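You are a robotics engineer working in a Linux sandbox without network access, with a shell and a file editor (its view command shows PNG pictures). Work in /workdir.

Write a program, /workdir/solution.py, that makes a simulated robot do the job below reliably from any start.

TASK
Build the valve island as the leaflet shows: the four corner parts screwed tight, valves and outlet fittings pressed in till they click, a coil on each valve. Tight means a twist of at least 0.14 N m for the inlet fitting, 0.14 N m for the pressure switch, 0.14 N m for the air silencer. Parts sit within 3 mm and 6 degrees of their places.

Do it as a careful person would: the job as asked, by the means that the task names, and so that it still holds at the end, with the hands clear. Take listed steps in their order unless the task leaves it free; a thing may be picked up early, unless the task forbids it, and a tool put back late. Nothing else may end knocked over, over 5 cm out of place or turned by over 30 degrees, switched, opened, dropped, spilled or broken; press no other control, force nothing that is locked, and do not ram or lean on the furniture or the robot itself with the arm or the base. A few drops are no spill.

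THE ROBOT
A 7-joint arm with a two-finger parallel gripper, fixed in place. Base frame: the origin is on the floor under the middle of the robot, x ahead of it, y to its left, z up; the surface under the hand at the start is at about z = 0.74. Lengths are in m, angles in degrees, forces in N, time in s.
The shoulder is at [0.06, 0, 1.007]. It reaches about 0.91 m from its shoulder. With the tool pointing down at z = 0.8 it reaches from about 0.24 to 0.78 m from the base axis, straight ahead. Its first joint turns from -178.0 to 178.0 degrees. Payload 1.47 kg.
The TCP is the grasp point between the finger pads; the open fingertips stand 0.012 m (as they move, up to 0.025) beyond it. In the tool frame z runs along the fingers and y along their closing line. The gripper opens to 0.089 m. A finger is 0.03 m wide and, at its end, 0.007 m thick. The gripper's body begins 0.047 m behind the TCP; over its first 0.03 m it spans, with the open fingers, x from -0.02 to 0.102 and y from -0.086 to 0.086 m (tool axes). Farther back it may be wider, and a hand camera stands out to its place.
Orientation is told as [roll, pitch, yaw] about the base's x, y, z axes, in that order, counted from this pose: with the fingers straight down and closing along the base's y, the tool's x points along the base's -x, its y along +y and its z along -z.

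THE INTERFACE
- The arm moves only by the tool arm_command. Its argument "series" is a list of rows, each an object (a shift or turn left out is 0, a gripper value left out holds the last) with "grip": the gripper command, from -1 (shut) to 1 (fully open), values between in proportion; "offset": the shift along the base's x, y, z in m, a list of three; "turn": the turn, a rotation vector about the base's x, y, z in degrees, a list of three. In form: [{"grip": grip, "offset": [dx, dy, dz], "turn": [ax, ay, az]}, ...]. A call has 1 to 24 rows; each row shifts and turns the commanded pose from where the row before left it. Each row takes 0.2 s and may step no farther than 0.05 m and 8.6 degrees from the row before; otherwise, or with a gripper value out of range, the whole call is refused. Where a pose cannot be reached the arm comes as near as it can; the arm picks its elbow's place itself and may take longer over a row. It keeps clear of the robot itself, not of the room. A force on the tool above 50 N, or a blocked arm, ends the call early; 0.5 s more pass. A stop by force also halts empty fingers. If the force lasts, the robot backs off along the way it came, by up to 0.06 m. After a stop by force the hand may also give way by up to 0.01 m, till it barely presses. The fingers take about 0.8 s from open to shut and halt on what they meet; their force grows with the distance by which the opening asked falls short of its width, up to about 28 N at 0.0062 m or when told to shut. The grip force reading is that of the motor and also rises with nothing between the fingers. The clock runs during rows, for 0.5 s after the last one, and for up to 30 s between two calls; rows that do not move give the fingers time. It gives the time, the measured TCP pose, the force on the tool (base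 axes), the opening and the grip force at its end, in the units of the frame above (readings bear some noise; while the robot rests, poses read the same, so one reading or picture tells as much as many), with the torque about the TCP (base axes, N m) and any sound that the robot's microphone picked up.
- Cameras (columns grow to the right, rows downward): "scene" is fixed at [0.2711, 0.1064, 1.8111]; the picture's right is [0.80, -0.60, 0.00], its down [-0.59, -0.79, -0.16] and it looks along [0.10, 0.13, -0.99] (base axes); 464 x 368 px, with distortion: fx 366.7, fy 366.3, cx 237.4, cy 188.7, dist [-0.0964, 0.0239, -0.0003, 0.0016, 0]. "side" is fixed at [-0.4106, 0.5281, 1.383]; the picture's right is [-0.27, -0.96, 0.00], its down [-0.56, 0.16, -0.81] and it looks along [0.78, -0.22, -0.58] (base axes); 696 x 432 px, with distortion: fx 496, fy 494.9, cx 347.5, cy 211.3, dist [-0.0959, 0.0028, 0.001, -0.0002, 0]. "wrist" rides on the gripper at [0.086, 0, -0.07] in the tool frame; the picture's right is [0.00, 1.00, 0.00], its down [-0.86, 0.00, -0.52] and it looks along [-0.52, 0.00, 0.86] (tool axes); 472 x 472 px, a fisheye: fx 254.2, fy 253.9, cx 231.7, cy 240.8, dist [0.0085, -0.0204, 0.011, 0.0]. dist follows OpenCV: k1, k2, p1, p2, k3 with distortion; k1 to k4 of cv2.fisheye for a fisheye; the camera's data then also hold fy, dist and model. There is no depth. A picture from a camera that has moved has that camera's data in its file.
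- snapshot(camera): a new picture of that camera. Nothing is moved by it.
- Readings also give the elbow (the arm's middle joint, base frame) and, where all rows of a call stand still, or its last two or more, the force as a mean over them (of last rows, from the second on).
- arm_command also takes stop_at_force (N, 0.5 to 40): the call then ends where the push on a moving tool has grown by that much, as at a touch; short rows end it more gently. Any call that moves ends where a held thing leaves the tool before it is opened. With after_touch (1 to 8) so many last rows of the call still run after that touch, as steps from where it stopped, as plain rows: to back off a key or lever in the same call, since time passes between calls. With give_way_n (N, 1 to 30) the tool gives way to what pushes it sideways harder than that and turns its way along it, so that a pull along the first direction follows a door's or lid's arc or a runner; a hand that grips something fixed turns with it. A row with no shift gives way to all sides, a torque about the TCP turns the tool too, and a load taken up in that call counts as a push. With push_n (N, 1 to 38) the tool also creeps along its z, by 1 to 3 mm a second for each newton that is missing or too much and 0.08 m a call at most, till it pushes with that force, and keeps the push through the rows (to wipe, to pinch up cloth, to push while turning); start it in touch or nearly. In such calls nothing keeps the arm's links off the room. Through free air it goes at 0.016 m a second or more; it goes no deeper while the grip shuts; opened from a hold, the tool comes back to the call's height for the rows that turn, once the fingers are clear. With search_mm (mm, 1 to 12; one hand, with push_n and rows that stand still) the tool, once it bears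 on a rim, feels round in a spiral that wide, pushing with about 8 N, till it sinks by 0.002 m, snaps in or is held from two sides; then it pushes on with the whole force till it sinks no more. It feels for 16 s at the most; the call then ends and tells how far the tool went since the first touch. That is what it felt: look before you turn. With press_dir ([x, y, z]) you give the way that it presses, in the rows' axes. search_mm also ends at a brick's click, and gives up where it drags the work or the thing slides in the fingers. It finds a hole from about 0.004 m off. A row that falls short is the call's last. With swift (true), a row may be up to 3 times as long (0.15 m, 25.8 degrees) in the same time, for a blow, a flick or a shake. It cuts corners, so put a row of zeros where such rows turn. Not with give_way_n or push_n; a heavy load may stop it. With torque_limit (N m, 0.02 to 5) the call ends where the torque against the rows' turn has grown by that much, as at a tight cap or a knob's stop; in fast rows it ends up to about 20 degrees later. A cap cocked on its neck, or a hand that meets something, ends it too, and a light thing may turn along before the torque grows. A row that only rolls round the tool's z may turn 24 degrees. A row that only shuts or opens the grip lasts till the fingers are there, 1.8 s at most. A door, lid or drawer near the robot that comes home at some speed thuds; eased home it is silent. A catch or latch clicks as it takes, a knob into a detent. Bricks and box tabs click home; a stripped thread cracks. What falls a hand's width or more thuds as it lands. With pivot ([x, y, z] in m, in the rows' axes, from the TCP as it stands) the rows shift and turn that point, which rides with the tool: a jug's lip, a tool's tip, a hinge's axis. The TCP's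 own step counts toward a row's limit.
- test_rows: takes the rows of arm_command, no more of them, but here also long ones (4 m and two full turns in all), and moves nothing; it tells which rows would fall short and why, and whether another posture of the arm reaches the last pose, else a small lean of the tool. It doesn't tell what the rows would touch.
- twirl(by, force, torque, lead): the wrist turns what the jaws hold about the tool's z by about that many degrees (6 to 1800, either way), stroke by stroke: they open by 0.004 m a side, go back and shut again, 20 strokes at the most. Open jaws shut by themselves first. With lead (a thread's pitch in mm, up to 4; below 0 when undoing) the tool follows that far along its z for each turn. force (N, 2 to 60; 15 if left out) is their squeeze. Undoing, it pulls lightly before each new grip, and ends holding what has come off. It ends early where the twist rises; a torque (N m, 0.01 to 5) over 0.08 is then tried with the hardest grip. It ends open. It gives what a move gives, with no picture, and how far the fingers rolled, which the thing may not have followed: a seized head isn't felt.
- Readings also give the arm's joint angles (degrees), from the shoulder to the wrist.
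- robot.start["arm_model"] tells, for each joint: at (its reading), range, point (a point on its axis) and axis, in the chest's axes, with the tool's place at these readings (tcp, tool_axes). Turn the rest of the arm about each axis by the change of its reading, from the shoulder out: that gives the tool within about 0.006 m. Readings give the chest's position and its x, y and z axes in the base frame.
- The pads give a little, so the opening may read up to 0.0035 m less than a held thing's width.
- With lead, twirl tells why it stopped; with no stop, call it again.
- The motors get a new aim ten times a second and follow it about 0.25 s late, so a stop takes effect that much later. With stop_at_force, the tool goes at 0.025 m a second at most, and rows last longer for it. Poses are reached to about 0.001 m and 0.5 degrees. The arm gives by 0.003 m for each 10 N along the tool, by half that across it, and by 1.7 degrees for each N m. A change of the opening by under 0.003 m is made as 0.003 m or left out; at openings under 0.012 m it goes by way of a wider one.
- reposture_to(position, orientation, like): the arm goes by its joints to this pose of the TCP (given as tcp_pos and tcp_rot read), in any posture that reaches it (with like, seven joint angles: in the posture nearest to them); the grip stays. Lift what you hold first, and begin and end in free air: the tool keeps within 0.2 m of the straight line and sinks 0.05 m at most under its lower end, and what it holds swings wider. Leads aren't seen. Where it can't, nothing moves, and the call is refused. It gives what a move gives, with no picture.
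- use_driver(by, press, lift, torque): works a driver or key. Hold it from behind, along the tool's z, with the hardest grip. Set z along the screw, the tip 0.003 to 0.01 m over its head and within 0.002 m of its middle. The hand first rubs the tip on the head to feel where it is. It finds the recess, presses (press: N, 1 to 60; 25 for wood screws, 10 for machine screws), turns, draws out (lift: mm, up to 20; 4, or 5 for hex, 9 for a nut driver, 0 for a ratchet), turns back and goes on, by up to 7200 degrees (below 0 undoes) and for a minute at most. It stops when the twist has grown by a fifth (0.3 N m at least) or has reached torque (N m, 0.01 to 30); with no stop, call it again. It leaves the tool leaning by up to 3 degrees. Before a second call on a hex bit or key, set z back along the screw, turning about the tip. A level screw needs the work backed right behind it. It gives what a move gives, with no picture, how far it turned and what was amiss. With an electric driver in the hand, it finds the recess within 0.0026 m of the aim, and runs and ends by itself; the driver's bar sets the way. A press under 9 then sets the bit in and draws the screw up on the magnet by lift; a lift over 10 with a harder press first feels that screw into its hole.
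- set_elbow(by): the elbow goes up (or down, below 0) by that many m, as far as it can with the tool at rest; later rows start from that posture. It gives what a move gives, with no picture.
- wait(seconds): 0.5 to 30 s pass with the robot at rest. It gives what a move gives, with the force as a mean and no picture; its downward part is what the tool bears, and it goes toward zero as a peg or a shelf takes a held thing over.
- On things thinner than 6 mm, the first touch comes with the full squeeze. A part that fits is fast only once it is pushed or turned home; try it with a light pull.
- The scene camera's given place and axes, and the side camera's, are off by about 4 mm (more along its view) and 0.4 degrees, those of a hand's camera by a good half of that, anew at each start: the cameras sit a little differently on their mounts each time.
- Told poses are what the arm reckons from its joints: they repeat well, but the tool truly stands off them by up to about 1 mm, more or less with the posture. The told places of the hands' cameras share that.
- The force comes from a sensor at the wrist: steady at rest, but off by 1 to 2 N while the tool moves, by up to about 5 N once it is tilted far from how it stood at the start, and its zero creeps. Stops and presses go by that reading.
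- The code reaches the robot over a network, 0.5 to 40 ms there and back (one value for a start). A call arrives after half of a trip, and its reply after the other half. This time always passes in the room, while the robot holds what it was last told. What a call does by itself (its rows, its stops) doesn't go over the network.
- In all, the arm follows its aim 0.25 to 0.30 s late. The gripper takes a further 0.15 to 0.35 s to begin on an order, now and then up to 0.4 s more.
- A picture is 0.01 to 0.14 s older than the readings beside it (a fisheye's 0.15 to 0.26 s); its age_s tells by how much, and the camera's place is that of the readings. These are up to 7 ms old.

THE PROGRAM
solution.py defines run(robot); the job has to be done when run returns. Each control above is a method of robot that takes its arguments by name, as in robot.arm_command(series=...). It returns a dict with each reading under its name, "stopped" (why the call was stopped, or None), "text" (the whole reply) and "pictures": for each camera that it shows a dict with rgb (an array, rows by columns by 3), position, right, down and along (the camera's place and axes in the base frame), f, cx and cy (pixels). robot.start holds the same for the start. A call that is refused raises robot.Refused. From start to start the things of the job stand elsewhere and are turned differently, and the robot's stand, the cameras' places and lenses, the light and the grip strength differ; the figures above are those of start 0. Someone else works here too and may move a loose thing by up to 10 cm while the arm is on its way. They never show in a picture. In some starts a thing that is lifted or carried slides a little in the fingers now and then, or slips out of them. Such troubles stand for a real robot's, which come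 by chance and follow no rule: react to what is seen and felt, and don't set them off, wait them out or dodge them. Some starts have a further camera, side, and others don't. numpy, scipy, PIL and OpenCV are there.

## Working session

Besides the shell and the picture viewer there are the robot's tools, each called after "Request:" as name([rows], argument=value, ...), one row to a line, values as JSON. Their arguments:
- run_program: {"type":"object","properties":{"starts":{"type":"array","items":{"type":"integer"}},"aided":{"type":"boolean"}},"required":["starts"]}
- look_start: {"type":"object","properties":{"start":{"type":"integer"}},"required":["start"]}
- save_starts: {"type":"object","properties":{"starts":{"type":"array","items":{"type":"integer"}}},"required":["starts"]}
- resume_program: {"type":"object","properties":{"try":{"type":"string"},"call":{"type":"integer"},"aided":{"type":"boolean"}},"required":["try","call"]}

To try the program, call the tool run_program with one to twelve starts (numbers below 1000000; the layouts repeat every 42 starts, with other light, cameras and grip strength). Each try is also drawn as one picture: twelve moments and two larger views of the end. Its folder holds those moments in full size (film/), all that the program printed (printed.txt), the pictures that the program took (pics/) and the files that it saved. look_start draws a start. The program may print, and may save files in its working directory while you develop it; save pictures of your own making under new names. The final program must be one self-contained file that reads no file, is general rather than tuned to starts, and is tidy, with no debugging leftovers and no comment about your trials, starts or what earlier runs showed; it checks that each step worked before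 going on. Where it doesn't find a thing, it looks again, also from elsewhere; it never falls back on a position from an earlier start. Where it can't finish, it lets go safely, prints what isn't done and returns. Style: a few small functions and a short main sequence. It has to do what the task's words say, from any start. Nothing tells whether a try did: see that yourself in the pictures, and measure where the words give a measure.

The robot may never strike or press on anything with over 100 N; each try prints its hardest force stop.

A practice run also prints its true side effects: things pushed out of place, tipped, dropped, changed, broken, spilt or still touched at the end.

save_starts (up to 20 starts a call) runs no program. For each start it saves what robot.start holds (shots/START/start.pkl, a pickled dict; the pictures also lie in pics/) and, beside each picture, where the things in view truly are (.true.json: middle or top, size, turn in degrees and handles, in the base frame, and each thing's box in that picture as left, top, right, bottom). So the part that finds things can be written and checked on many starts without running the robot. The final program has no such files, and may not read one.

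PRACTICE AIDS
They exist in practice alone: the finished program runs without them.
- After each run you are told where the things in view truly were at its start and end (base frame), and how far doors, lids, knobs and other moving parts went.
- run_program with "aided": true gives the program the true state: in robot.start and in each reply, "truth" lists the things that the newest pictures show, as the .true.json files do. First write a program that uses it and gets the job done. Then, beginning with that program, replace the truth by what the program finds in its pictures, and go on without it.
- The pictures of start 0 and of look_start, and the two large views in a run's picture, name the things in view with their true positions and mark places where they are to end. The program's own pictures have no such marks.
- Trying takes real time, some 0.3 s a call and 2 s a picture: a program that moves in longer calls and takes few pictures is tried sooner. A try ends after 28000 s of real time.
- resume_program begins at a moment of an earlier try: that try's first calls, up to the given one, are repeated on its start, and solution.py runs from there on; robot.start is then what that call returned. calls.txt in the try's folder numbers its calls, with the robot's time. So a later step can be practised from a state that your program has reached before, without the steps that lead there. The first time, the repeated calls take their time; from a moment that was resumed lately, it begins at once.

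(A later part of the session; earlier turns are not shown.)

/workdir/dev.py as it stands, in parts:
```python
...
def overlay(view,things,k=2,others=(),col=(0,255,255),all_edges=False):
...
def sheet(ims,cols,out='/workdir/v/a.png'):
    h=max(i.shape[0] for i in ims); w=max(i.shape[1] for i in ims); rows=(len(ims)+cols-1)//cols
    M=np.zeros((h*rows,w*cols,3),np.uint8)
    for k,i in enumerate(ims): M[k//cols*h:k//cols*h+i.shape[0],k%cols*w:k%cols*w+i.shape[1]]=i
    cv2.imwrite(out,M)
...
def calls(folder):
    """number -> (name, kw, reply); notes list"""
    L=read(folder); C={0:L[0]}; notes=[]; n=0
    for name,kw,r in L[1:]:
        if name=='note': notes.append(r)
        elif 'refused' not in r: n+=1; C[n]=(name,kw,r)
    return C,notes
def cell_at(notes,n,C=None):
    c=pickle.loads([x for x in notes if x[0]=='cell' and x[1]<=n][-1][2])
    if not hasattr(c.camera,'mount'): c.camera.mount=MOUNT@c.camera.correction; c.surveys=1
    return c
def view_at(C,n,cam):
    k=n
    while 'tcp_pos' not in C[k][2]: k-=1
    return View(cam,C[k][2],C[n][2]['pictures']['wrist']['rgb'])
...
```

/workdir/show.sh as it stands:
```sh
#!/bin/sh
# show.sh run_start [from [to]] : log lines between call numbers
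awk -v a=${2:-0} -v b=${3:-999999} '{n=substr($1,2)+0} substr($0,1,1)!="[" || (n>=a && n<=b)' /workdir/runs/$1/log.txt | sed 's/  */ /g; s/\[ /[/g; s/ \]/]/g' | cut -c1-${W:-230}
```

Request:
run_program(starts=[9,10,11,12,14,16,21,22,24,25,26,30])

```text
start 9: the program ran to its end; ended at 1144 s after 509 calls; force stops 0; side effects: none; picture: runs/023_start9/film.png
truly, at the start (base frame, m): valve manifold middle [0.458, 0.344, 0.753], turned -45.0 degrees; solenoid coil middle [0.21, 0.357, 0.767], turned -52.0 degrees; solenoid coil middle [0.351, 0.468, 0.751], turned -133.0 degrees; solenoid coil middle [0.078, 0.485, 0.767], turned 158.0 degrees; solenoid coil middle [0.196, 0.413, 0.767], turned -163.0 degrees; air valve middle [0.179, 0.624, 0.781], turned -44.0 degrees; outlet fitting middle [0.528, 0.118, 0.761], turned -45.0 degrees; outlet fitting middle [0.574, 0.239, 0.747], turned 13.0 degrees; air valve middle [0.286, 0.324, 0.751], turned 98.0 degrees; outlet fitting middle [0.571, 0.076, 0.761], turned -45.0 degrees; outlet fitting middle [0.613, 0.118, 0.761], turned -45.0 degrees; air valve middle [0.439, 0.523, 0.751], turned -122.0 degrees; outlet fitting middle [0.52, 0.035, 0.747], turned -71.0 degrees; outlet fitting middle [0.656, 0.076, 0.761], turned -45.0 degrees; air valve middle [0.309, 0.499, 0.781], turned -44.0 degrees; outlet fitting middle [0.655, -0.009, 0.761], turned -45.0 degrees
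truly, at the end (base frame, m): valve manifold middle [0.458, 0.345, 0.753], turned -45.0 degrees; solenoid coil middle [0.21, 0.357, 0.767], turned -52.0 degrees; solenoid coil middle [0.351, 0.468, 0.751], turned -133.0 degrees; solenoid coil middle [0.078, 0.485, 0.767], turned 158.0 degrees; solenoid coil middle [0.196, 0.413, 0.767], turned -163.0 degrees; air valve middle [0.179, 0.624, 0.781], turned -44.0 degrees; outlet fitting middle [0.528, 0.118, 0.761], turned -45.0 degrees; outlet fitting middle [0.574, 0.239, 0.747], turned 13.0 degrees; air valve middle [0.286, 0.324, 0.751], turned 98.0 degrees; outlet fitting middle [0.571, 0.076, 0.761], turned -45.0 degrees; outlet fitting middle [0.613, 0.118, 0.761], turned -45.0 degrees; air valve middle [0.439, 0.523, 0.751], turned -122.0 degrees; outlet fitting middle [0.52, 0.035, 0.747], turned -71.0 degrees; outlet fitting middle [0.656, 0.076, 0.761], turned -45.0 degrees; air valve middle [0.309, 0.499, 0.781], turned -44.0 degrees; outlet fitting middle [0.655, -0.009, 0.761], turned -45.0 degrees
Looking round again: the manifold is not where it was.
Looking round again: the manifold is not where it was.
Looking round again: the manifold is not where it was.
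Looking round again: the manifold is not where it was.
Looking round again: the manifold is not where it was.
Looking round again: the manifold is not where it was.
Looking round again: the manifold is not where it was.
Looking round again: the manifold is not where it was.
Not done: silencer, inlet, switch, orange fitting, orange fitting, orange fitting, orange fitting, green valve, white valve, green valve, red valve, coil, coil, coil, coil, blue fitting, blue fitting, blue fitting, blue fitting
t 1144.5 real 2624 cpu 609

start 10: the program ran to its end; ended at 1629 s after 666 calls; force stops 0; side effects: none; picture: runs/023_start10/film.png
truly, at the start (base frame, m): valve manifold middle [0.401, 0.354, 0.753], turned 145.0 degrees; solenoid coil middle [0.114, 0.551, 0.767], turned -76.0 degrees; solenoid coil middle [0.002, 0.537, 0.767], turned -106.0 degrees; solenoid coil middle [0.036, 0.476, 0.767], turned -35.0 degrees; solenoid coil middle [0.14, 0.462, 0.767], turned -125.0 degrees; air valve middle [0.136, 0.645, 0.781], turned -45.0 degrees; outlet fitting middle [0.448, 0.042, 0.747], turned -45.0 degrees; outlet fitting middle [0.5, 0.16, 0.761], turned -45.0 degrees; air valve middle [0.221, 0.56, 0.781], turned -45.0 degrees; outlet fitting middle [0.488, -0.001, 0.747], turned -119.0 degrees; outlet fitting middle [0.499, 0.075, 0.761], turned 56.0 degrees; air valve middle [0.178, 0.602, 0.781], turned -45.0 degrees; outlet fitting middle [0.542, 0.033, 0.761], turned -45.0 degrees; outlet fitting middle [0.585, 0.076, 0.761], turned -45.0 degrees; air valve middle [0.184, 0.331, 0.751], turned -156.0 degrees; outlet fitting middle [0.542, 0.118, 0.761], turned -172.0 degrees
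truly, at the end (base frame, m): valve manifold middle [0.401, 0.354, 0.753], turned 145.0 degrees; solenoid coil middle [0.412, 0.332, 0.812], turned 35.0 degrees; solenoid coil middle [0.377, 0.356, 0.812], turned -140.0 degrees; solenoid coil middle [0.342, 0.38, 0.812], turned -71.0 degrees; solenoid coil middle [0.446, 0.308, 0.812], turned 3.0 degrees; air valve middle [0.453, 0.318, 0.793], turned 145.0 degrees; outlet fitting middle [0.413, 0.409, 0.773], turned -27.0 degrees; outlet fitting middle [0.354, 0.323, 0.773], turned 52.0 degrees; air valve middle [0.418, 0.342, 0.793], turned 145.0 degrees; outlet fitting middle [0.379, 0.432, 0.773], turned -122.0 degrees; outlet fitting middle [0.319, 0.347, 0.773], turned 134.0 degrees; air valve middle [0.384, 0.366, 0.792], turned 145.0 degrees; outlet fitting middle [0.448, 0.385, 0.773], turned 103.0 degrees; outlet fitting middle [0.423, 0.275, 0.773], turned 115.0 degrees; air valve middle [0.349, 0.39, 0.793], turned 145.0 degrees; outlet fitting middle [0.482, 0.361, 0.773], turned -30.0 degrees
Looking round again: the part slipped out of the jaws.
The valve island is built.
t 1628.9 real 2308 cpu 313

start 11: the program ran to its end; ended at 4124 s after 1894 calls; force stops 0; side effects: none; picture: runs/023_start11/film.png
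truly, at the start (base frame, m): valve manifold middle [0.397, 0.442, 0.753], turned -41.0 degrees; solenoid coil middle [0.076, 0.602, 0.767], turned 44.0 degrees; solenoid coil middle [0.023, 0.61, 0.767], turned 26.0 degrees; solenoid coil middle [0.112, 0.646, 0.767], turned 135.0 degrees; solenoid coil middle [0.219, 0.64, 0.767], turned -45.0 degrees; air valve middle [0.136, 0.716, 0.781], turned -45.0 degrees; outlet fitting middle [0.458, 0.189, 0.761], turned -45.0 degrees; outlet fitting middle [0.5, 0.231, 0.761], turned -45.0 degrees; air valve middle [0.193, 0.412, 0.751], turned -140.0 degrees; outlet fitting middle [0.5, 0.146, 0.761], turned -45.0 degrees; outlet fitting middle [0.542, 0.189, 0.761], turned -45.0 degrees; air valve middle [0.178, 0.673, 0.781], turned -45.0 degrees; outlet fitting middle [0.542, 0.104, 0.761], turned -45.0 degrees; outlet fitting middle [0.502, 0.056, 0.747], turned -147.0 degrees; air valve middle [0.263, 0.588, 0.781], turned -45.0 degrees; outlet fitting middle [0.585, 0.061, 0.761], turned -45.0 degrees
truly, at the end (base frame, m): valve manifold middle [0.399, 0.436, 0.753], turned -43.0 degrees; solenoid coil middle [0.363, 0.488, 0.812], turned -103.0 degrees; solenoid coil middle [0.021, 0.61, 0.767], turned 25.0 degrees; solenoid coil middle [0.393, 0.459, 0.812], turned 114.0 degrees; solenoid coil middle [0.219, 0.648, 0.767], turned -37.0 degrees; air valve middle [0.415, 0.422, 0.793], turned -43.0 degrees; outlet fitting middle [0.453, 0.191, 0.761], turned -45.0 degrees; outlet fitting middle [0.45, 0.459, 0.773], turned 61.0 degrees; air valve middle [0.385, 0.451, 0.793], turned -43.0 degrees; outlet fitting middle [0.495, 0.149, 0.761], turned -45.0 degrees; outlet fitting middle [0.389, 0.517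, 0.773], turned -167.0 degrees; air valve middle [0.354, 0.48, 0.793], turned -43.0 degrees; outlet fitting middle [0.537, 0.106, 0.761], turned -45.0 degrees; outlet fitting middle [0.481, 0.43, 0.773], turned 18.0 degrees; air valve middle [0.445, 0.393, 0.793], turned -43.0 degrees; outlet fitting middle [0.58, 0.064, 0.761], turned -45.0 degrees
Looking round again: the manifold is not where it was.
Looking round again: the manifold is not where it was.
Looking round again: the manifold is not where it was.
Looking round again: the manifold is not where it was.
Looking round again: the manifold is not where it was.
Looking round again: the manifold is not where it was.
Looking round again: the inlet did not go in.
Looking round again: the manifold is not where it was.
Looking round again: the manifold is not where it was.
Looking round again: the manifold is not where it was.
Looking round again: the manifold is not where it was.
Looking round again: the manifold is not where it was.
Looking round again: the manifold is not where it was.
Looking round again: the manifold is not where it was.
Looking round again: the part slipped out of the jaws.
Looking round again: the white valve did not go in.
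Looking round again: the manifold is not where it was.
Looking round again: the manifold is not where it was.
Looking round again: the manifold is not where it was.
Looking round again: the manifold is not where it was.
Looking round again: the manifold is not where it was.
Looking round again: the manifold is not where it was.
Looking round again: the manifold is not where it was.
Looking round again: the manifold is not where it was.
Looking round again: the manifold is not where it was.
Not done: coil, coil, blue fitting, blue fitting, blue fitting, blue fitting
t 4123.6 real 5037 cpu 1422

start 12: the program ran to its end; ended at 1741 s after 724 calls; force stops 0; side effects: none; picture: runs/023_start12/film.png
truly, at the start (base frame, m): valve manifold middle [0.405, 0.356, 0.753], turned -109.0 degrees; solenoid coil middle [0.047, 0.549, 0.767], turned -81.0 degrees; solenoid coil middle [0.086, 0.525, 0.767], turned 90.0 degrees; solenoid coil middle [0.144, 0.475, 0.767], turned -91.0 degrees; solenoid coil middle [0.218, 0.499, 0.767], turned -25.0 degrees; air valve middle [0.19, 0.68, 0.781], turned -52.0 degrees; outlet fitting middle [0.493, 0.153, 0.761], turned -45.0 degrees; outlet fitting middle [0.535, 0.196, 0.761], turned -45.0 degrees; air valve middle [0.264, 0.585, 0.781], turned -52.0 degrees; outlet fitting middle [0.517, 0.038, 0.747], turned -63.0 degrees; outlet fitting middle [0.578, 0.153, 0.761], turned -45.0 degrees; air valve middle [0.227, 0.632, 0.781], turned -52.0 degrees; outlet fitting middle [0.448, 0.116, 0.747], turned -135.0 degrees; outlet fitting middle [0.583, -0.03, 0.747], turned -62.0 degrees; air valve middle [0.301, 0.537, 0.781], turned -52.0 degrees; outlet fitting middle [0.62, 0.026, 0.761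], turned -45.0 degrees
truly, at the end (base frame, m): valve manifold middle [0.405, 0.356, 0.753], turned -110.0 degrees; solenoid coil middle [0.396, 0.292, 0.812], turned 25.0 degrees; solenoid coil middle [0.41, 0.332, 0.812], turned -143.0 degrees; solenoid coil middle [0.437, 0.411, 0.812], turned -136.0 degrees; solenoid coil middle [0.423, 0.372, 0.812], turned -54.0 degrees; air valve middle [0.398, 0.336, 0.793], turned -110.0 degrees; outlet fitting middle [0.377, 0.432, 0.773], turned 3.0 degrees; outlet fitting middle [0.447, 0.318, 0.773], turned -170.0 degrees; air valve middle [0.412, 0.375, 0.793], turned -110.0 degrees; outlet fitting middle [0.335, 0.314, 0.773], turned 105.0 degrees; outlet fitting middle [0.475, 0.398, 0.773], turned -135.0 degrees; air valve middle [0.426, 0.415, 0.793], turned -110.0 degrees; outlet fitting middle [0.349, 0.353, 0.773], turned 38.0 degrees; outlet fitting middle [0.433, 0.279, 0.773], turned 130.0 degrees; air valve middle [0.384, 0.296, 0.793], turned -110.0 degrees; outlet fitting middle [0.363, 0.393, 0.773], turned 35.0 degrees
Looking round again: no blue fitting lies where the fingers can take it.
The valve island is built.
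t 1741.4 real 2445 cpu 366

start 14: the program ran to its end; ended at 1754 s after 750 calls; force stops 0; side effects: none; picture: runs/023_start14/film.png
truly, at the start (base frame, m): valve manifold middle [0.409, 0.326, 0.753], turned -145.0 degrees; solenoid coil middle [0.109, 0.49, 0.767], turned -147.0 degrees; solenoid coil middle [0.187, 0.334, 0.751], turned 100.0 degrees; solenoid coil middle [0.199, 0.512, 0.767], turned -92.0 degrees; solenoid coil middle [0.245, 0.344, 0.751], turned 17.0 degrees; air valve middle [0.194, 0.641, 0.781], turned -43.0 degrees; outlet fitting middle [0.528, 0.118, 0.761], turned -45.0 degrees; outlet fitting middle [0.573, 0.241, 0.747], turned 6.0 degrees; air valve middle [0.281, 0.559, 0.781], turned -43.0 degrees; outlet fitting middle [0.571, 0.076, 0.761], turned -45.0 degrees; outlet fitting middle [0.613, 0.118, 0.761], turned -45.0 degrees; air valve middle [0.238, 0.6, 0.781], turned -43.0 degrees; outlet fitting middle [0.6, -0.045, 0.747], turned -171.0 degrees; outlet fitting middle [0.655, 0.076, 0.761], turned -45.0 degrees; air valve middle [0.374, 0.478, 0.774], turned -35.0 degrees; outlet fitting middle [0.546, 0.006, 0.747], turned 120.0 degrees
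truly, at the end (base frame, m): valve manifold middle [0.41, 0.325, 0.753], turned -145.0 degrees; solenoid coil middle [0.434, 0.327, 0.812], turned 157.0 degrees; solenoid coil middle [0.365, 0.279, 0.812], turned -160.0 degrees; solenoid coil middle [0.469, 0.352, 0.812], turned -110.0 degrees; solenoid coil middle [0.4, 0.303, 0.812], turned -57.0 degrees; air valve middle [0.462, 0.361, 0.793], turned -145.0 degrees; outlet fitting middle [0.397, 0.38, 0.773], turned 115.0 degrees; outlet fitting middle [0.388, 0.247, 0.773], turned -133.0 degrees; air valve middle [0.427, 0.338, 0.793], turned -145.0 degrees; outlet fitting middle [0.432, 0.404, 0.773], turned 103.0 degrees; outlet fitting middle [0.491, 0.319, 0.773], turned 0.0 degrees; air valve middle [0.393, 0.313, 0.793], turned -145.0 degrees; outlet fitting middle [0.328, 0.332, 0.773], turned 168.0 degrees; outlet fitting middle [0.422, 0.271, 0.773], turned -23.0 degrees; air valve middle [0.358, 0.289, 0.793], turned -145.0 degrees; outlet fitting middle [0.363, 0.356, 0.773], turned -49.0 degrees
Looking round again: the part slipped out of the jaws.
Looking round again: the part slipped out of the jaws.
The valve island is built.
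t 1754.3 real 2463 cpu 373

start 16: the program ran to its end; ended at 2101 s after 904 calls; force stops 0; side effects: none; picture: runs/023_start16/film.png
truly, at the start (base frame, m): valve manifold middle [0.464, 0.314, 0.753], turned -131.0 degrees; solenoid coil middle [0.088, 0.535, 0.767], turned -89.0 degrees; solenoid coil middle [0.116, 0.479, 0.767], turned 75.0 degrees; solenoid coil middle [0.226, 0.579, 0.767], turned 117.0 degrees; solenoid coil middle [0.257, 0.497, 0.767], turned 43.0 degrees; air valve middle [0.207, 0.645, 0.781], turned -45.0 degrees; outlet fitting middle [0.498, 0.054, 0.747], turned -180.0 degrees; outlet fitting middle [0.571, 0.16, 0.761], turned -45.0 degrees; air valve middle [0.11, 0.377, 0.751], turned 30.0 degrees; outlet fitting middle [0.571, 0.076, 0.761], turned -45.0 degrees; outlet fitting middle [0.613, 0.118, 0.761], turned -45.0 degrees; air valve middle [0.273, 0.351, 0.751], turned 32.0 degrees; outlet fitting middle [0.613, 0.033, 0.761], turned -45.0 degrees; outlet fitting middle [0.656, 0.076, 0.761], turned -45.0 degrees; air valve middle [0.4, 0.443, 0.751], turned 173.0 degrees; outlet fitting middle [0.655, -0.009, 0.761], turned -45.0 degrees
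truly, at the end (base frame, m): valve manifold middle [0.464, 0.314, 0.753], turned -131.0 degrees; solenoid coil middle [0.487, 0.322, 0.812], turned 102.0 degrees; solenoid coil middle [0.459, 0.29, 0.812], turned -180.0 degrees; solenoid coil middle [0.431, 0.259, 0.812], turned -34.0 degrees; solenoid coil middle [0.514, 0.354, 0.812], turned -8.0 degrees; air valve middle [0.505, 0.361, 0.793], turned -131.0 degrees; outlet fitting middle [0.383, 0.301, 0.773], turned -176.0 degrees; outlet fitting middle [0.489, 0.264, 0.773], turned 161.0 degrees; air valve middle [0.477, 0.33, 0.793], turned -131.0 degrees; outlet fitting middle [0.466, 0.396, 0.773], turned -26.0 degrees; outlet fitting middle [0.517, 0.295, 0.773], turned -150.0 degrees; air valve middle [0.45, 0.298, 0.793], turned -131.0 degrees; outlet fitting middle [0.438, 0.364, 0.773], turned 2.0 degrees; outlet fitting middle [0.544, 0.327, 0.773], turned 45.0 degrees; air valve middle [0.422, 0.266, 0.793], turned -131.0 degrees; outlet fitting middle [0.411, 0.332, 0.773], turned 60.0 degrees
Looking round again: the part slipped out of the jaws.
Looking round again: the part slipped out of the jaws.
Looking round again: the part slipped out of the jaws.
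The valve island is built.
t 2100.5 real 2894 cpu 504

start 21: the program ran to its end; ended at 1642 s after 697 calls; force stops 0; side effects: none; picture: runs/023_start21/film.png
truly, at the start (base frame, m): valve manifold middle [0.405, 0.416, 0.753], turned 36.0 degrees; solenoid coil middle [0.225, 0.577, 0.767], turned 122.0 degrees; solenoid coil middle [0.314, 0.509, 0.751], turned -132.0 degrees; solenoid coil middle [0.18, 0.663, 0.767], turned 133.0 degrees; solenoid coil middle [0.079, 0.58, 0.767], turned -45.0 degrees; air valve middle [0.171, 0.751, 0.781], turned -45.0 degrees; outlet fitting middle [0.493, 0.224, 0.761], turned -45.0 degrees; outlet fitting middle [0.535, 0.266, 0.761], turned -45.0 degrees; air valve middle [0.256, 0.666, 0.781], turned -45.0 degrees; outlet fitting middle [0.495, 0.13, 0.747], turned -14.0 degrees; outlet fitting middle [0.578, 0.224, 0.761], turned -45.0 degrees; air valve middle [0.214, 0.708, 0.781], turned -45.0 degrees; outlet fitting middle [0.554, 0.069, 0.747], turned 96.0 degrees; outlet fitting middle [0.62, 0.182, 0.761], turned -45.0 degrees; air valve middle [0.299, 0.624, 0.781], turned -45.0 degrees; outlet fitting middle [0.62, 0.097, 0.761], turned -45.0 degrees
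truly, at the end (base frame, m): valve manifold middle [0.405, 0.415, 0.753], turned 36.0 degrees; solenoid coil middle [0.381, 0.412, 0.812], turned 165.0 degrees; solenoid coil middle [0.415, 0.437, 0.812], turned -127.0 degrees; solenoid coil middle [0.347, 0.387, 0.812], turned -169.0 degrees; solenoid coil middle [0.449, 0.462, 0.812], turned -54.0 degrees; air valve middle [0.422, 0.427, 0.792], turned 36.0 degrees; outlet fitting middle [0.385, 0.336, 0.773], turned -59.0 degrees; outlet fitting middle [0.392, 0.469, 0.773], turned 119.0 degrees; air valve middle [0.388, 0.403, 0.793], turned 36.0 degrees; outlet fitting middle [0.487, 0.41, 0.773], turned -39.0 degrees; outlet fitting middle [0.358, 0.444, 0.773], turned 166.0 degrees; air valve middle [0.354, 0.378, 0.793], turned 36.0 degrees; outlet fitting middle [0.453, 0.385, 0.773], turned -72.0 degrees; outlet fitting middle [0.324, 0.42, 0.773], turned -112.0 degrees; air valve middle [0.456, 0.452, 0.793], turned 36.0 degrees; outlet fitting middle [0.419, 0.36, 0.773], turned -36.0 degrees
Looking round again: the coil is not where it was.
The valve island is built.
t 1642.2 real 2347 cpu 334

start 22: the program ran to its end; ended at 1911 s after 812 calls; force stops 0; side effects: none; picture: runs/023_start22/film.png
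truly, at the start (base frame, m): valve manifold middle [0.429, 0.386, 0.753], turned -147.0 degrees; solenoid coil middle [0.289, 0.44, 0.751], turned -65.0 degrees; solenoid coil middle [0.108, 0.499, 0.751], turned 178.0 degrees; solenoid coil middle [0.326, 0.53, 0.767], turned -95.0 degrees; solenoid coil middle [0.18, 0.577, 0.767], turned 107.0 degrees; air valve middle [0.231, 0.708, 0.781], turned -46.0 degrees; outlet fitting middle [0.568, 0.299, 0.747], turned -132.0 degrees; outlet fitting middle [0.496, 0.127, 0.747], turned 49.0 degrees; air valve middle [0.314, 0.622, 0.781], turned -46.0 degrees; outlet fitting middle [0.587, 0.04, 0.747], turned -11.0 degrees; outlet fitting middle [0.613, 0.189, 0.761], turned -45.0 degrees; air valve middle [0.272, 0.665, 0.781], turned -46.0 degrees; outlet fitting middle [0.613, 0.104, 0.761], turned -45.0 degrees; outlet fitting middle [0.655, 0.146, 0.761], turned -45.0 degrees; air valve middle [0.228, 0.353, 0.751], turned 42.0 degrees; outlet fitting middle [0.533, 0.102, 0.747], turned -34.0 degrees
truly, at the end (base frame, m): valve manifold middle [0.429, 0.385, 0.753], turned -146.0 degrees; solenoid coil middle [0.418, 0.364, 0.812], turned -128.0 degrees; solenoid coil middle [0.382, 0.341, 0.812], turned 58.0 degrees; solenoid coil middle [0.488, 0.411, 0.812], turned 11.0 degrees; solenoid coil middle [0.453, 0.387, 0.812], turned -40.0 degrees; air valve middle [0.411, 0.374, 0.793], turned -146.0 degrees; outlet fitting middle [0.383, 0.417, 0.773], turned 136.0 degrees; outlet fitting middle [0.405, 0.307, 0.773], turned -146.0 degrees; air valve middle [0.446, 0.397, 0.793], turned -146.0 degrees; outlet fitting middle [0.348, 0.394, 0.773], turned -54.0 degrees; outlet fitting middle [0.44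, 0.331, 0.773], turned -49.0 degrees; air valve middle [0.481, 0.42, 0.793], turned -146.0 degrees; outlet fitting middle [0.453, 0.464, 0.773], turned -49.0 degrees; outlet fitting middle [0.475, 0.354, 0.773], turned -4.0 degrees; air valve middle [0.376, 0.351, 0.793], turned -146.0 degrees; outlet fitting middle [0.418, 0.44, 0.773], turned -75.0 degrees
The valve island is built.
t 1910.7 real 2635 cpu 408

start 24: the program ran to its end; ended at 1490 s after 609 calls; force stops 0; side effects: none; picture: runs/023_start24/film.png
truly, at the start (base frame, m): valve manifold middle [0.483, 0.084, 0.753], turned 22.0 degrees; solenoid coil middle [0.384, 0.26, 0.767], turned -94.0 degrees; solenoid coil middle [0.473, 0.436, 0.767], turned -53.0 degrees; solenoid coil middle [0.371, 0.361, 0.767], turned 121.0 degrees; solenoid coil middle [0.367, 0.454, 0.767], turned 7.0 degrees; air valve middle [0.552, 0.46, 0.781], turned -90.0 degrees; outlet fitting middle [0.342, -0.243, 0.747], turned 55.0 degrees; outlet fitting middle [0.467, -0.14, 0.761], turned -90.0 degrees; air valve middle [0.552, 0.34, 0.781], turned -90.0 degrees; outlet fitting middle [0.407, -0.2, 0.761], turned -90.0 degrees; outlet fitting middle [0.467, -0.2, 0.761], turned -90.0 degrees; air valve middle [0.552, 0.4, 0.781], turned -90.0 degrees; outlet fitting middle [0.407, -0.26, 0.761], turned -90.0 degrees; outlet fitting middle [0.467, -0.26, 0.761], turned -90.0 degrees; air valve middle [0.552, 0.28, 0.781], turned -90.0 degrees; outlet fitting middle [0.343, -0.179, 0.747], turned -60.0 degrees
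truly, at the end (base frame, m): valve manifold middle [0.483, 0.083, 0.753], turned 22.0 degrees; solenoid coil middle [0.419, 0.07, 0.812], turned -36.0 degrees; solenoid coil middle [0.458, 0.086, 0.812], turned 3.0 degrees; solenoid coil middle [0.497, 0.103, 0.812], turned 50.0 degrees; solenoid coil middle [0.536, 0.119, 0.812], turned -76.0 degrees; air valve middle [0.502, 0.091, 0.793], turned 22.0 degrees; outlet fitting middle [0.522, 0.043, 0.773], turned 126.0 degrees; outlet fitting middle [0.443, 0.123, 0.773], turned -30.0 degrees; air valve middle [0.463, 0.075, 0.793], turned 22.0 degrees; outlet fitting middle [0.444, 0.011, 0.773], turned 115.0 degrees; outlet fitting middle [0.521, 0.155, 0.773], turned -91.0 degrees; air valve middle [0.424, 0.059, 0.793], turned 22.0 degrees; outlet fitting middle [0.483, 0.027, 0.773], turned 135.0 degrees; outlet fitting middle [0.482, 0.139, 0.773], turned -53.0 degrees; air valve middle [0.541, 0.107, 0.793], turned 22.0 degrees; outlet fitting middle [0.561, 0.059, 0.773], turned 141.0 degrees
The valve island is built.
t 1490.4 real 2062 cpu 281

start 25: the program ran to its end; ended at 1607 s after 661 calls; force stops 0; side effects: none; picture: runs/023_start25/film.png
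truly, at the start (base frame, m): valve manifold middle [0.341, 0.401, 0.753], turned 59.0 degrees; solenoid coil middle [0.122, 0.493, 0.767], turned -153.0 degrees; solenoid coil middle [0.15, 0.45, 0.751], turned -150.0 degrees; solenoid coil middle [0.159, 0.609, 0.767], turned 93.0 degrees; solenoid coil middle [0.041, 0.56, 0.767], turned -165.0 degrees; air valve middle [0.101, 0.751, 0.781], turned -45.0 degrees; outlet fitting middle [0.422, 0.209, 0.761], turned -45.0 degrees; outlet fitting middle [0.464, 0.251, 0.761], turned -45.0 degrees; air valve middle [0.185, 0.666, 0.781], turned -45.0 degrees; outlet fitting middle [0.464, 0.166, 0.761], turned -45.0 degrees; outlet fitting middle [0.506, 0.209, 0.761], turned -45.0 degrees; air valve middle [0.143, 0.708, 0.781], turned -45.0 degrees; outlet fitting middle [0.506, 0.124, 0.761], turned -45.0 degrees; outlet fitting middle [0.463, 0.078, 0.747], turned 112.0 degrees; air valve middle [0.228, 0.624, 0.781], turned -45.0 degrees; outlet fitting middle [0.436, 0.104, 0.747], turned -4.0 degrees
truly, at the end (base frame, m): valve manifold middle [0.341, 0.401, 0.753], turned 59.0 degrees; solenoid coil middle [0.319, 0.389, 0.812], turned -90.0 degrees; solenoid coil middle [0.342, 0.426, 0.812], turned -169.0 degrees; solenoid coil middle [0.298, 0.353, 0.812], turned 42.0 degrees; solenoid coil middle [0.363, 0.462, 0.812], turned 148.0 degrees; air valve middle [0.352, 0.419, 0.793], turned 59.0 degrees; outlet fitting middle [0.353, 0.32, 0.773], turned -178.0 degrees; outlet fitting middle [0.285, 0.41, 0.773], turned 27.0 degrees; air valve middle [0.33, 0.383, 0.793], turned 59.0 degrees; outlet fitting middle [0.375, 0.356, 0.773], turned 180.0 degrees; outlet fitting middle [0.264, 0.374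, 0.773], turned 60.0 degrees; air valve middle [0.308, 0.347, 0.793], turned 59.0 degrees; outlet fitting middle [0.396, 0.392, 0.773], turned -141.0 degrees; outlet fitting middle [0.329, 0.482, 0.773], turned 136.0 degrees; air valve middle [0.373, 0.455, 0.793], turned 59.0 degrees; outlet fitting middle [0.418, 0.428, 0.773], turned 37.0 degrees
The valve island is built.
t 1607.3 real 2247 cpu 315

start 26: the program ran to its end; ended at 1825 s after 761 calls; force stops 0; side effects: none; picture: runs/023_start26/film.png
truly, at the start (base frame, m): valve manifold middle [0.379, 0.334, 0.753], turned 47.0 degrees; solenoid coil middle [0.207, 0.475, 0.767], turned 71.0 degrees; solenoid coil middle [0.317, 0.479, 0.751], turned 58.0 degrees; solenoid coil middle [0.266, 0.421, 0.751], turned 49.0 degrees; solenoid coil middle [0.102, 0.448, 0.767], turned 137.0 degrees; air valve middle [0.136, 0.645, 0.781], turned -45.0 degrees; outlet fitting middle [0.458, 0.118, 0.761], turned -45.0 degrees; outlet fitting middle [0.5, 0.16, 0.761], turned -45.0 degrees; air valve middle [0.221, 0.56, 0.781], turned -45.0 degrees; outlet fitting middle [0.5, 0.076, 0.761], turned -45.0 degrees; outlet fitting middle [0.542, 0.118, 0.761], turned -45.0 degrees; air valve middle [0.228, 0.349, 0.751], turned 158.0 degrees; outlet fitting middle [0.585, -0.01, 0.761], turned -42.0 degrees; outlet fitting middle [0.585, 0.076, 0.761], turned -45.0 degrees; air valve middle [0.263, 0.518, 0.781], turned -45.0 degrees; outlet fitting middle [0.485, -0.001, 0.747], turned -23.0 degrees
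truly, at the end (base frame, m): valve manifold middle [0.379, 0.334, 0.753], turned 47.0 degrees; solenoid coil middle [0.328, 0.296, 0.812], turned 119.0 degrees; solenoid coil middle [0.414, 0.388, 0.812], turned -179.0 degrees; solenoid coil middle [0.385, 0.357, 0.812], turned 74.0 degrees; solenoid coil middle [0.356, 0.326, 0.812], turned 153.0 degrees; air valve middle [0.337, 0.287, 0.793], turned 47.0 degrees; outlet fitting middle [0.374, 0.252, 0.773], turned 134.0 degrees; outlet fitting middle [0.356, 0.384, 0.773], turned -55.0 degrees; air valve middle [0.365, 0.318, 0.793], turned 47.0 degrees; outlet fitting middle [0.403, 0.283, 0.773], turned 144.0 degrees; outlet fitting middle [0.327, 0.354, 0.773], turned 7.0 degrees; air valve middle [0.394, 0.349, 0.793], turned 47.0 degrees; outlet fitting middle [0.432, 0.313, 0.773], turned -152.0 degrees; outlet fitting middle [0.298, 0.323, 0.773], turned 40.0 degrees; air valve middle [0.422, 0.38, 0.792], turned 47.0 degrees; outlet fitting middle [0.46, 0.344, 0.773], turned -74.0 degrees
The valve island is built.
t 1825.1 real 2573 cpu 400

start 30: the program ran to its end; ended at 1813 s after 774 calls; force stops 0; side effects: none; picture: runs/023_start30/film.png
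truly, at the start (base frame, m): valve manifold middle [0.359, 0.298, 0.753], turned 143.0 degrees; solenoid coil middle [0.114, 0.562, 0.767], turned -71.0 degrees; solenoid coil middle [0.215, 0.49, 0.767], turned -27.0 degrees; solenoid coil middle [0.277, 0.44, 0.751], turned 54.0 degrees; solenoid coil middle [0.102, 0.456, 0.767], turned -32.0 degrees; air valve middle [0.124, 0.647, 0.781], turned -42.0 degrees; outlet fitting middle [0.501, -0.016, 0.747], turned -99.0 degrees; outlet fitting middle [0.5, 0.16, 0.761], turned -45.0 degrees; air valve middle [0.213, 0.567, 0.781], turned -42.0 degrees; outlet fitting middle [0.5, 0.076, 0.761], turned -45.0 degrees; outlet fitting middle [0.542, 0.118, 0.761], turned -45.0 degrees; air valve middle [0.168, 0.607, 0.781], turned -42.0 degrees; outlet fitting middle [0.438, 0.047, 0.747], turned -179.0 degrees; outlet fitting middle [0.585, 0.076, 0.761], turned -45.0 degrees; air valve middle [0.367, 0.514, 0.751], turned 51.0 degrees; outlet fitting middle [0.541, -0.05, 0.747], turned -50.0 degrees
truly, at the end (base frame, m): valve manifold middle [0.359, 0.298, 0.753], turned 143.0 degrees; solenoid coil middle [0.334, 0.301, 0.812], turned -168.0 degrees; solenoid coil middle [0.369, 0.276, 0.812], turned 16.0 degrees; solenoid coil middle [0.301, 0.327, 0.812], turned 2.0 degrees; solenoid coil middle [0.403, 0.251, 0.812], turned 13.0 degrees; air valve middle [0.342, 0.311, 0.793], turned 143.0 degrees; outlet fitting middle [0.373, 0.352, 0.773], turned -95.0 degrees; outlet fitting middle [0.311, 0.269, 0.773], turned -23.0 degrees; air valve middle [0.376, 0.286, 0.793], turned 143.0 degrees; outlet fitting middle [0.44, 0.302, 0.773], turned 17.0 degrees; outlet fitting middle [0.344, 0.244, 0.773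], turned 13.0 degrees; air valve middle [0.409, 0.261, 0.793], turned 143.0 degrees; outlet fitting middle [0.406, 0.327, 0.773], turned -12.0 degrees; outlet fitting middle [0.277, 0.294, 0.773], turned -179.0 degrees; air valve middle [0.308, 0.336, 0.792], turned 143.0 degrees; outlet fitting middle [0.339, 0.377, 0.773], turned -89.0 degrees
Looking round again: the part slipped out of the jaws.
The valve island is built.
t 1812.5 real 2604 cpu 409
```

```bash
cd /workdir; W=150 ./show.sh 023_start9 0 140 | grep -a -v -E "merits|elbow|held off"; echo; W=150 ./show.sh 023_start11 0 130 | grep -a -v -E "merits|elbow|held off"; for s in 9 10 11 12 14 16 21 22 24 25 26 30; do echo -n "$s: "; grep -a " manifold 0" runs/023_start$s/log.txt | awk '{print $4}' | sort -n | awk '{a[NR]=$1} END{print a[1],a[int(NR*.1)+1],a[int(NR/2)],a[NR]}'; done
```

```text
[6 8] options [(0.99, [464.0, 343.0]), (0.99, [464.0, 343.0]), (0.13, [357.0, 334.0])]
[36 55] survey 20 of 20 green valve [442, 534, 751] -0.00 q0.80 e0.71; white valve [287, 321, 751] -0.00 q0.63 e0.75; silencer [784, 318, 752] 0.00 q0
[36 55] MOUNT ('silencer', -113, 40, -9)
[36 55] plan silencer [784. 318. 752.] up 0.0 cost 0.74 True 36 [23. 789. 769. 233. 0. 50.] -> [76. 528. 785. 81. -0. 50.]
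[40 89] seen silencer [778.8 291.4 751.8] up -0.0 moved 0.8
[44 98] grip 21.3 for 21.1 short 0 F [0.18 1.24 1.06]
[49 107] in hand 0.17 0.23 first [0. -0. -1.6] slid [0. -0. -0.1] -0.2
[51 111] set down [-0.3 -0.3 -0.3] F [-1.9 0.4 -1.3]
[54 116] plan silencer [826. 202. 752.] up 0.0 cost 0.7 False 62 [15. 783. 768. 191. 0. 20.] -> [10. 695. 784. 96. -0. 20.]
[59 143] seen silencer [803.6 216.4 751.8] up -0.0 moved 0.8
[63 152] grip 48.6 for 49.9 short 0 F [-0.22 0.51 0.24]
[70 164] set down [0.1 -0.2 0.4] F [-0.3 -0.3 -0.2]
[73 169] plan silencer [194. 510. 768.] up -0.0 cost 0.21 True 36 [74. 525. 787. 83. 0. -25.] -> [79. 563. 794. 282. -0. 65.]
[77 184] seen silencer [169.9 522.6 767.6] up 0.0 moved 2.6
[81 192] grip 21.7 for 21.1 short 0 F [-0.06 -0.09 0.67]
[88 206] in hand 0.22 0.17 first [-0. -0. 0.7] slid [-0. -0. -0.2] 0.0
[90 209] set down [-0.2 -0.1 4.5] F [-1.7 -0.3 1.6]
[93 214] plan silencer [151. 551. 783.] up 1.0 cost 0.0 True 33 [81. 559. 805. 69. 0. -0.] -> []
[98 224] seen silencer [155.8 552.2 756.] up 1.0 moved 4.7
[98 224] plan silencer [156. 552. 783.] up 1.0 cost 0.0 True 33 [80. 560. 805. 70. -0. -0.] -> []
[102 229] seen silencer [155.4 552. 756.1] up 1.0 moved 0.5
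[106 237] grip 21.3 for 21.0 short 0 F [-0.45 0.53 0.45]
[112 245] manifold 0.9 [-1.15 -2.59 0.72] yaw 0.14
[115 249] manifold 0.78 [-0.11 0.01 0.39] yaw -0.07
[115 249] in hand 0.14 0.18 first [0. -0. -0.8] slid [0. -0. 4.5] 0.0
[116 250] over (0, 0) h 11.17 off [-0.11 -0.13] F [-0.4 -0.2 0.4] 
[117 254] pushed h 4.68 off [-0.33 1.84] F [-0.9 -1. -3.7] 
[117 254] circle [20]
[118 314] twirl h 1.39 off [0.4 4.33] F [-0.2 -0.1 0.4] 175.1 ['fingers rolled: 980.0', 'strokes: 6']
[119 337] twirl h 1.39 off [-4.39 1.55] F [-0.3 -0.1 -0.1] 99.0 ['fingers rolled: 84.0', 'strokes: 3', 'stopped: the twist at the wrist rose to the to
[123 342] manifold 0.9 [0.52 0.77 -0.23] yaw -0.09
[123 342] seated 0.46 [0.08 0.08 1.06]
[123 342] MOUNT ('silencer', 113, 40, -9)
[123 342] plan silencer [745. 117. 768.] up -0.0 cost 0.26 True 35 [9. 686. 786. 37. 0. -20.] -> [8. 689. 793. 252. -0. 70.]
[127 355] seen silencer [764.4 136.2 767.7] up -0.0 moved 0.8
[131 364] grip 21.7 for 21.1 short 0 F [0.22 0.56 1.63]
[138 378] in hand 0.24 0.21 first [0. -0. 0.4] slid [-0. -0. 2.5] 0.3
[140 382] set down [-0.3 -0.8 1.] F [-0.6 1.7 1.4]

[6 9] options [(0.94, [401.0, 445.0]), (0.12, [419.0, 428.0]), (0.1, [377.0, 411.0])]
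[38 59] survey 20 of 20 white valve [198, 420, 751] 0.00 q0.75 e0.76; switch [711, 293, 758] -0.22 q0.88 e0.76; silencer [764, 253, 752] -0.00 q0.86 e
[38 59] MOUNT ('silencer', -113, 40, -9)
[38 59] plan silencer [764. 253. 752.] up -0.0 cost 1.18 True 36 [21. 743. 775. 266. 14. -20.] -> [25. 597. 799. 281. 0. 70.]
[42 94] seen silencer [771.9 227.5 751.7] up 0.0 moved 1.2
[46 102] grip 20.8 for 21.1 short 0 F [0.06 0.25 0.64]
[50 108] in hand 0.24 0.28 first [-0. 0. 1.3] slid [-0. -0. 0.4] 1.3
[52 112] set down [0.5 0. 2.2] F [0.3 0.6 -0.1]
[55 117] plan silencer [588. 273. 783.] up 1.0 cost 0.0 True 33 [27. 594. 805. 68. 0. -0.] -> []
[60 128] seen silencer [588.8 271.9 756.] up 1.0 moved 1.4
[64 136] grip 21.5 for 21.0 short 0 F [0.01 0.17 0.52]
[68 142] manifold 0.9 [0.76 0.18 0.09] yaw 0.14
[71 145] manifold 0.76 [-0.4 0.15 0.06] yaw -0.09
[71 145] in hand 0.19 0.18 first [-0. -0. -1.2] slid [0. -0. 3.5] 0.5
[72 147] over (0, 0) h 11.10 off [-0.1 -0.17] F [-0.3 -0.3 0.3] 
[73 151] pushed h 5.50 off [-0.41 1.78] F [-0.4 0. -4.9] 
[73 151] circle [20]
[74 211] twirl h 0.71 off [-1.08 1.19] F [-0.1 0.1 -0.3] 170.6 ['fingers rolled: 960.0', 'strokes: 6']
[75 234] twirl h 0.29 off [-2.27 -0.08] F [-0.2 -0.2 -0.2] 57.8 ['fingers rolled: 107.0', 'strokes: 3', 'stopped: the twist at the wrist rose to the t
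[79 239] manifold 0.92 [-1.26 2.28 0.53] yaw -0.25
[79 239] seated 0.49 [0. 0.04 -0.2]
[79 239] MOUNT ('silencer', 113, 40, -9)
[79 239] plan silencer [617. 378. 752.] up 0.0 cost 0.9 False 57 [34. 671. 769. 202. 0. 0.] -> [27. 591. 785. 209. 0. -0.]
[83 252] seen silencer [634.8 358.9 751.7] up -0.0 moved 1.2
[87 261] grip 50.5 for 51.2 short 0 F [-0.14 0.21 0.32]
[92 269] set down [0.4 0.1 0.] F [0.1 0.1 0.4]
[95 274] plan silencer [587. 272. 768.] up 0.0 cost 0.18 True 35 [28. 591. 787. 283. 0. -25.] -> [26. 594. 794. 275. 0. 65.]
[99 286] seen silencer [600.5 250. 767.7] up 0.0 moved 5.0
[99 286] plan silencer [584. 271. 768.] up 0.0 cost 0.19 True 35 [28. 587. 787. 281. 0. -25.] -> [26. 594. 794. 275. 0. 65.]
[103 298] seen silencer [601. 249.9 767.7] up 0.0 moved 0.7
[107 306] grip 21.5 for 21.1 short 0 F [-0.27 0.59 0.69]
[113 314] in hand 0.19 0.23 first [-0. -0. 0.2] slid [0. -0. 0.3] 0.3
[115 318] set down [-0.1 0.2 1.1] F [-0.6 0.7 -0.1]
[118 323] plan silencer [587. 273. 783.] up 1.0 cost 0.0 True 33 [27. 593. 805. 63. 0. 0.] -> []
[125 336] seen silencer [589.2 272.1 756.] up 1.0 moved 2.4
[129 344] grip 21.5 for 21.0 short 0 F [-0.58 0.68 0.11]
9: 0.1 0.11 0.13 0.9
10: 0.58 0.8 0.9 0.97
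11: 0.06 0.21 0.83 0.94
12: 0.61 0.77 0.86 0.96
14: 0.64 0.75 0.9 0.97
16: 0.72 0.85 0.92 0.96
21: 0.64 0.85 0.92 0.97
22: 0.69 0.86 0.92 0.97
24: 0.6 0.79 0.91 0.98
25: 0.54 0.76 0.89 0.97
26: 0.53 0.75 0.88 0.96
30: 0.82 0.84 0.92 0.96
```

```bash
cd /workdir; W=120 ./show.sh 023_start9 140 260 | grep -a -E " manifold|MOUNT|TROUBLE|options|seated"; echo; W=120 ./show.sh 023_start11 130 520 | grep -a -E " manifold|MOUNT|TROUBLE|options|seated" | head -50
```

```text
[159 413] manifold 0.13 [-0.97 -0.89 -0.97] yaw 0.08
[159 413] TROUBLE the manifold is not where it was
[170 433] options [(1.19, [462.0, 345.0]), (0.17, [495.0, 361.0]), (0.15, [423.0, 271.0])]
[194 468] MOUNT ('silencer', 113, 40, -9)
[212 524] manifold 0.13 [0.69 0.94 0.04] yaw 0.2
[212 524] TROUBLE the manifold is not where it was
[223 544] options [(1.22, [462.0, 346.0]), (0.22, [447.0, 332.0]), (0.16, [495.0, 361.0])]
[247 576] MOUNT ('silencer', 113, 40, -9)

[134 354] manifold 0.23 [-0.47 -0.52 -0.72] yaw -0.15
[134 354] TROUBLE the manifold is not where it was
[146 377] options [(1.35, [399.0, 443.0]), (0.38, [409.0, 442.0]), (0.2, [429.0, 458.0])]
[170 411] MOUNT ('silencer', 113, 40, -9)
[182 458] manifold 0.2 [-0.53 0.18 -0.11] yaw -0.39
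[182 458] TROUBLE the manifold is not where it was
[193 478] options [(1.36, [399.0, 443.0]), (0.34, [410.0, 444.0]), (0.16, [425.0, 462.0])]
[217 512] MOUNT ('silencer', 113, 40, -9)
[229 559] manifold 0.22 [-0.03 0.22 -0.1] yaw -0.61
[229 559] TROUBLE the manifold is not where it was
[240 579] options [(1.45, [399.0, 443.0]), (0.41, [408.0, 439.0]), (0.28, [411.0, 430.0])]
[264 613] MOUNT ('silencer', 113, 40, -9)
[276 660] manifold 0.21 [-0.47 0.46 -0.01] yaw -0.28
[276 660] TROUBLE the manifold is not where it was
[287 679] options [(1.3, [399.0, 442.0]), (0.34, [412.0, 443.0]), (0.26, [411.0, 431.0])]
[311 711] MOUNT ('silencer', 113, 40, -9)
[323 758] manifold 0.2 [-0.62 0.3 0.01] yaw -0.29
[323 758] TROUBLE the manifold is not where it was
[334 778] options [(1.4, [399.0, 443.0]), (0.34, [413.0, 443.0]), (0.28, [412.0, 431.0])]
[358 813] MOUNT ('silencer', 113, 40, -9)
[370 860] manifold 0.21 [-0.44 0.32 -0.06] yaw -0.34
[370 860] TROUBLE the manifold is not where it was
[381 880] options [(0.33, [411.0, 442.0]), (0.25, [409.0, 431.0]), (0.2, [430.0, 458.0])]
[383 885] options [(1.37, [398.0, 443.0]), (1.37, [398.0, 443.0]), (0.21, [319.0, 428.0])]
[385 890] options [(1.29, [398.0, 443.0]), (0.31, [411.0, 445.0]), (0.27, [411.0, 431.0])]
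[411 928] MOUNT ('silencer', 113, 40, -9)
[423 975] manifold 0.89 [-2.09 -2.38 -0.02] yaw 0.01
[426 979] manifold 0.78 [-0.16 -0.09 -0.02] yaw -0.06
[433 1059] manifold 0.85 [0.38 3.58 -0.35] yaw -0.38
[433 1059] seated 0.54 [-0. 0.02 -0.99]
[433 1059] MOUNT ('inlet', -113, -40, -9)
[484 1158] manifold 0.89 [2.65 -1.53 0.43] yaw 0.15
[487 1162] manifold 0.8 [0.15 0.05 0.04] yaw -0.03
[491 1169] manifold 0.79 [-0.15 0.26 -0.1] yaw -0.12
[495 1175] manifold 0.79 [0.11 0.09 0.04] yaw 0.15
[499 1182] manifold 0.79 [-0.13 -0.3 0.06] yaw -0.12
[503 1188] manifold 0.79 [0.12 0.17 -0.11] yaw 0.0
[507 1194] manifold 0.79 [0.15 -0.05 0.03] yaw 0.04
[511 1201] manifold 0.8 [-0.21 0.25 -0.01] yaw -0.05
[515 1207] manifold 0.78 [-0.13 -0.27 -0.04] yaw -0.02
[518 1214] TROUBLE the inlet did not go in
```

```bash
cd /workdir; cat > t9.py <<'E'
from dev import *
ims=[]
for run,ns in (('023_start9',(112,159)),('023_start11',(134,423))):
    C,N=calls('runs/'+run)
    for n in ns:
        c=cell_at(N,n); v=view_at(C,n,c.camera)
        ims.append(cv2.resize(overlay(v,[c.manifold],2)[:760],None,fx=.7,fy=.7,interpolation=cv2.INTER_AREA))
sheet(ims,2)
E
python3 t9.py
```

```text
(no output)
```

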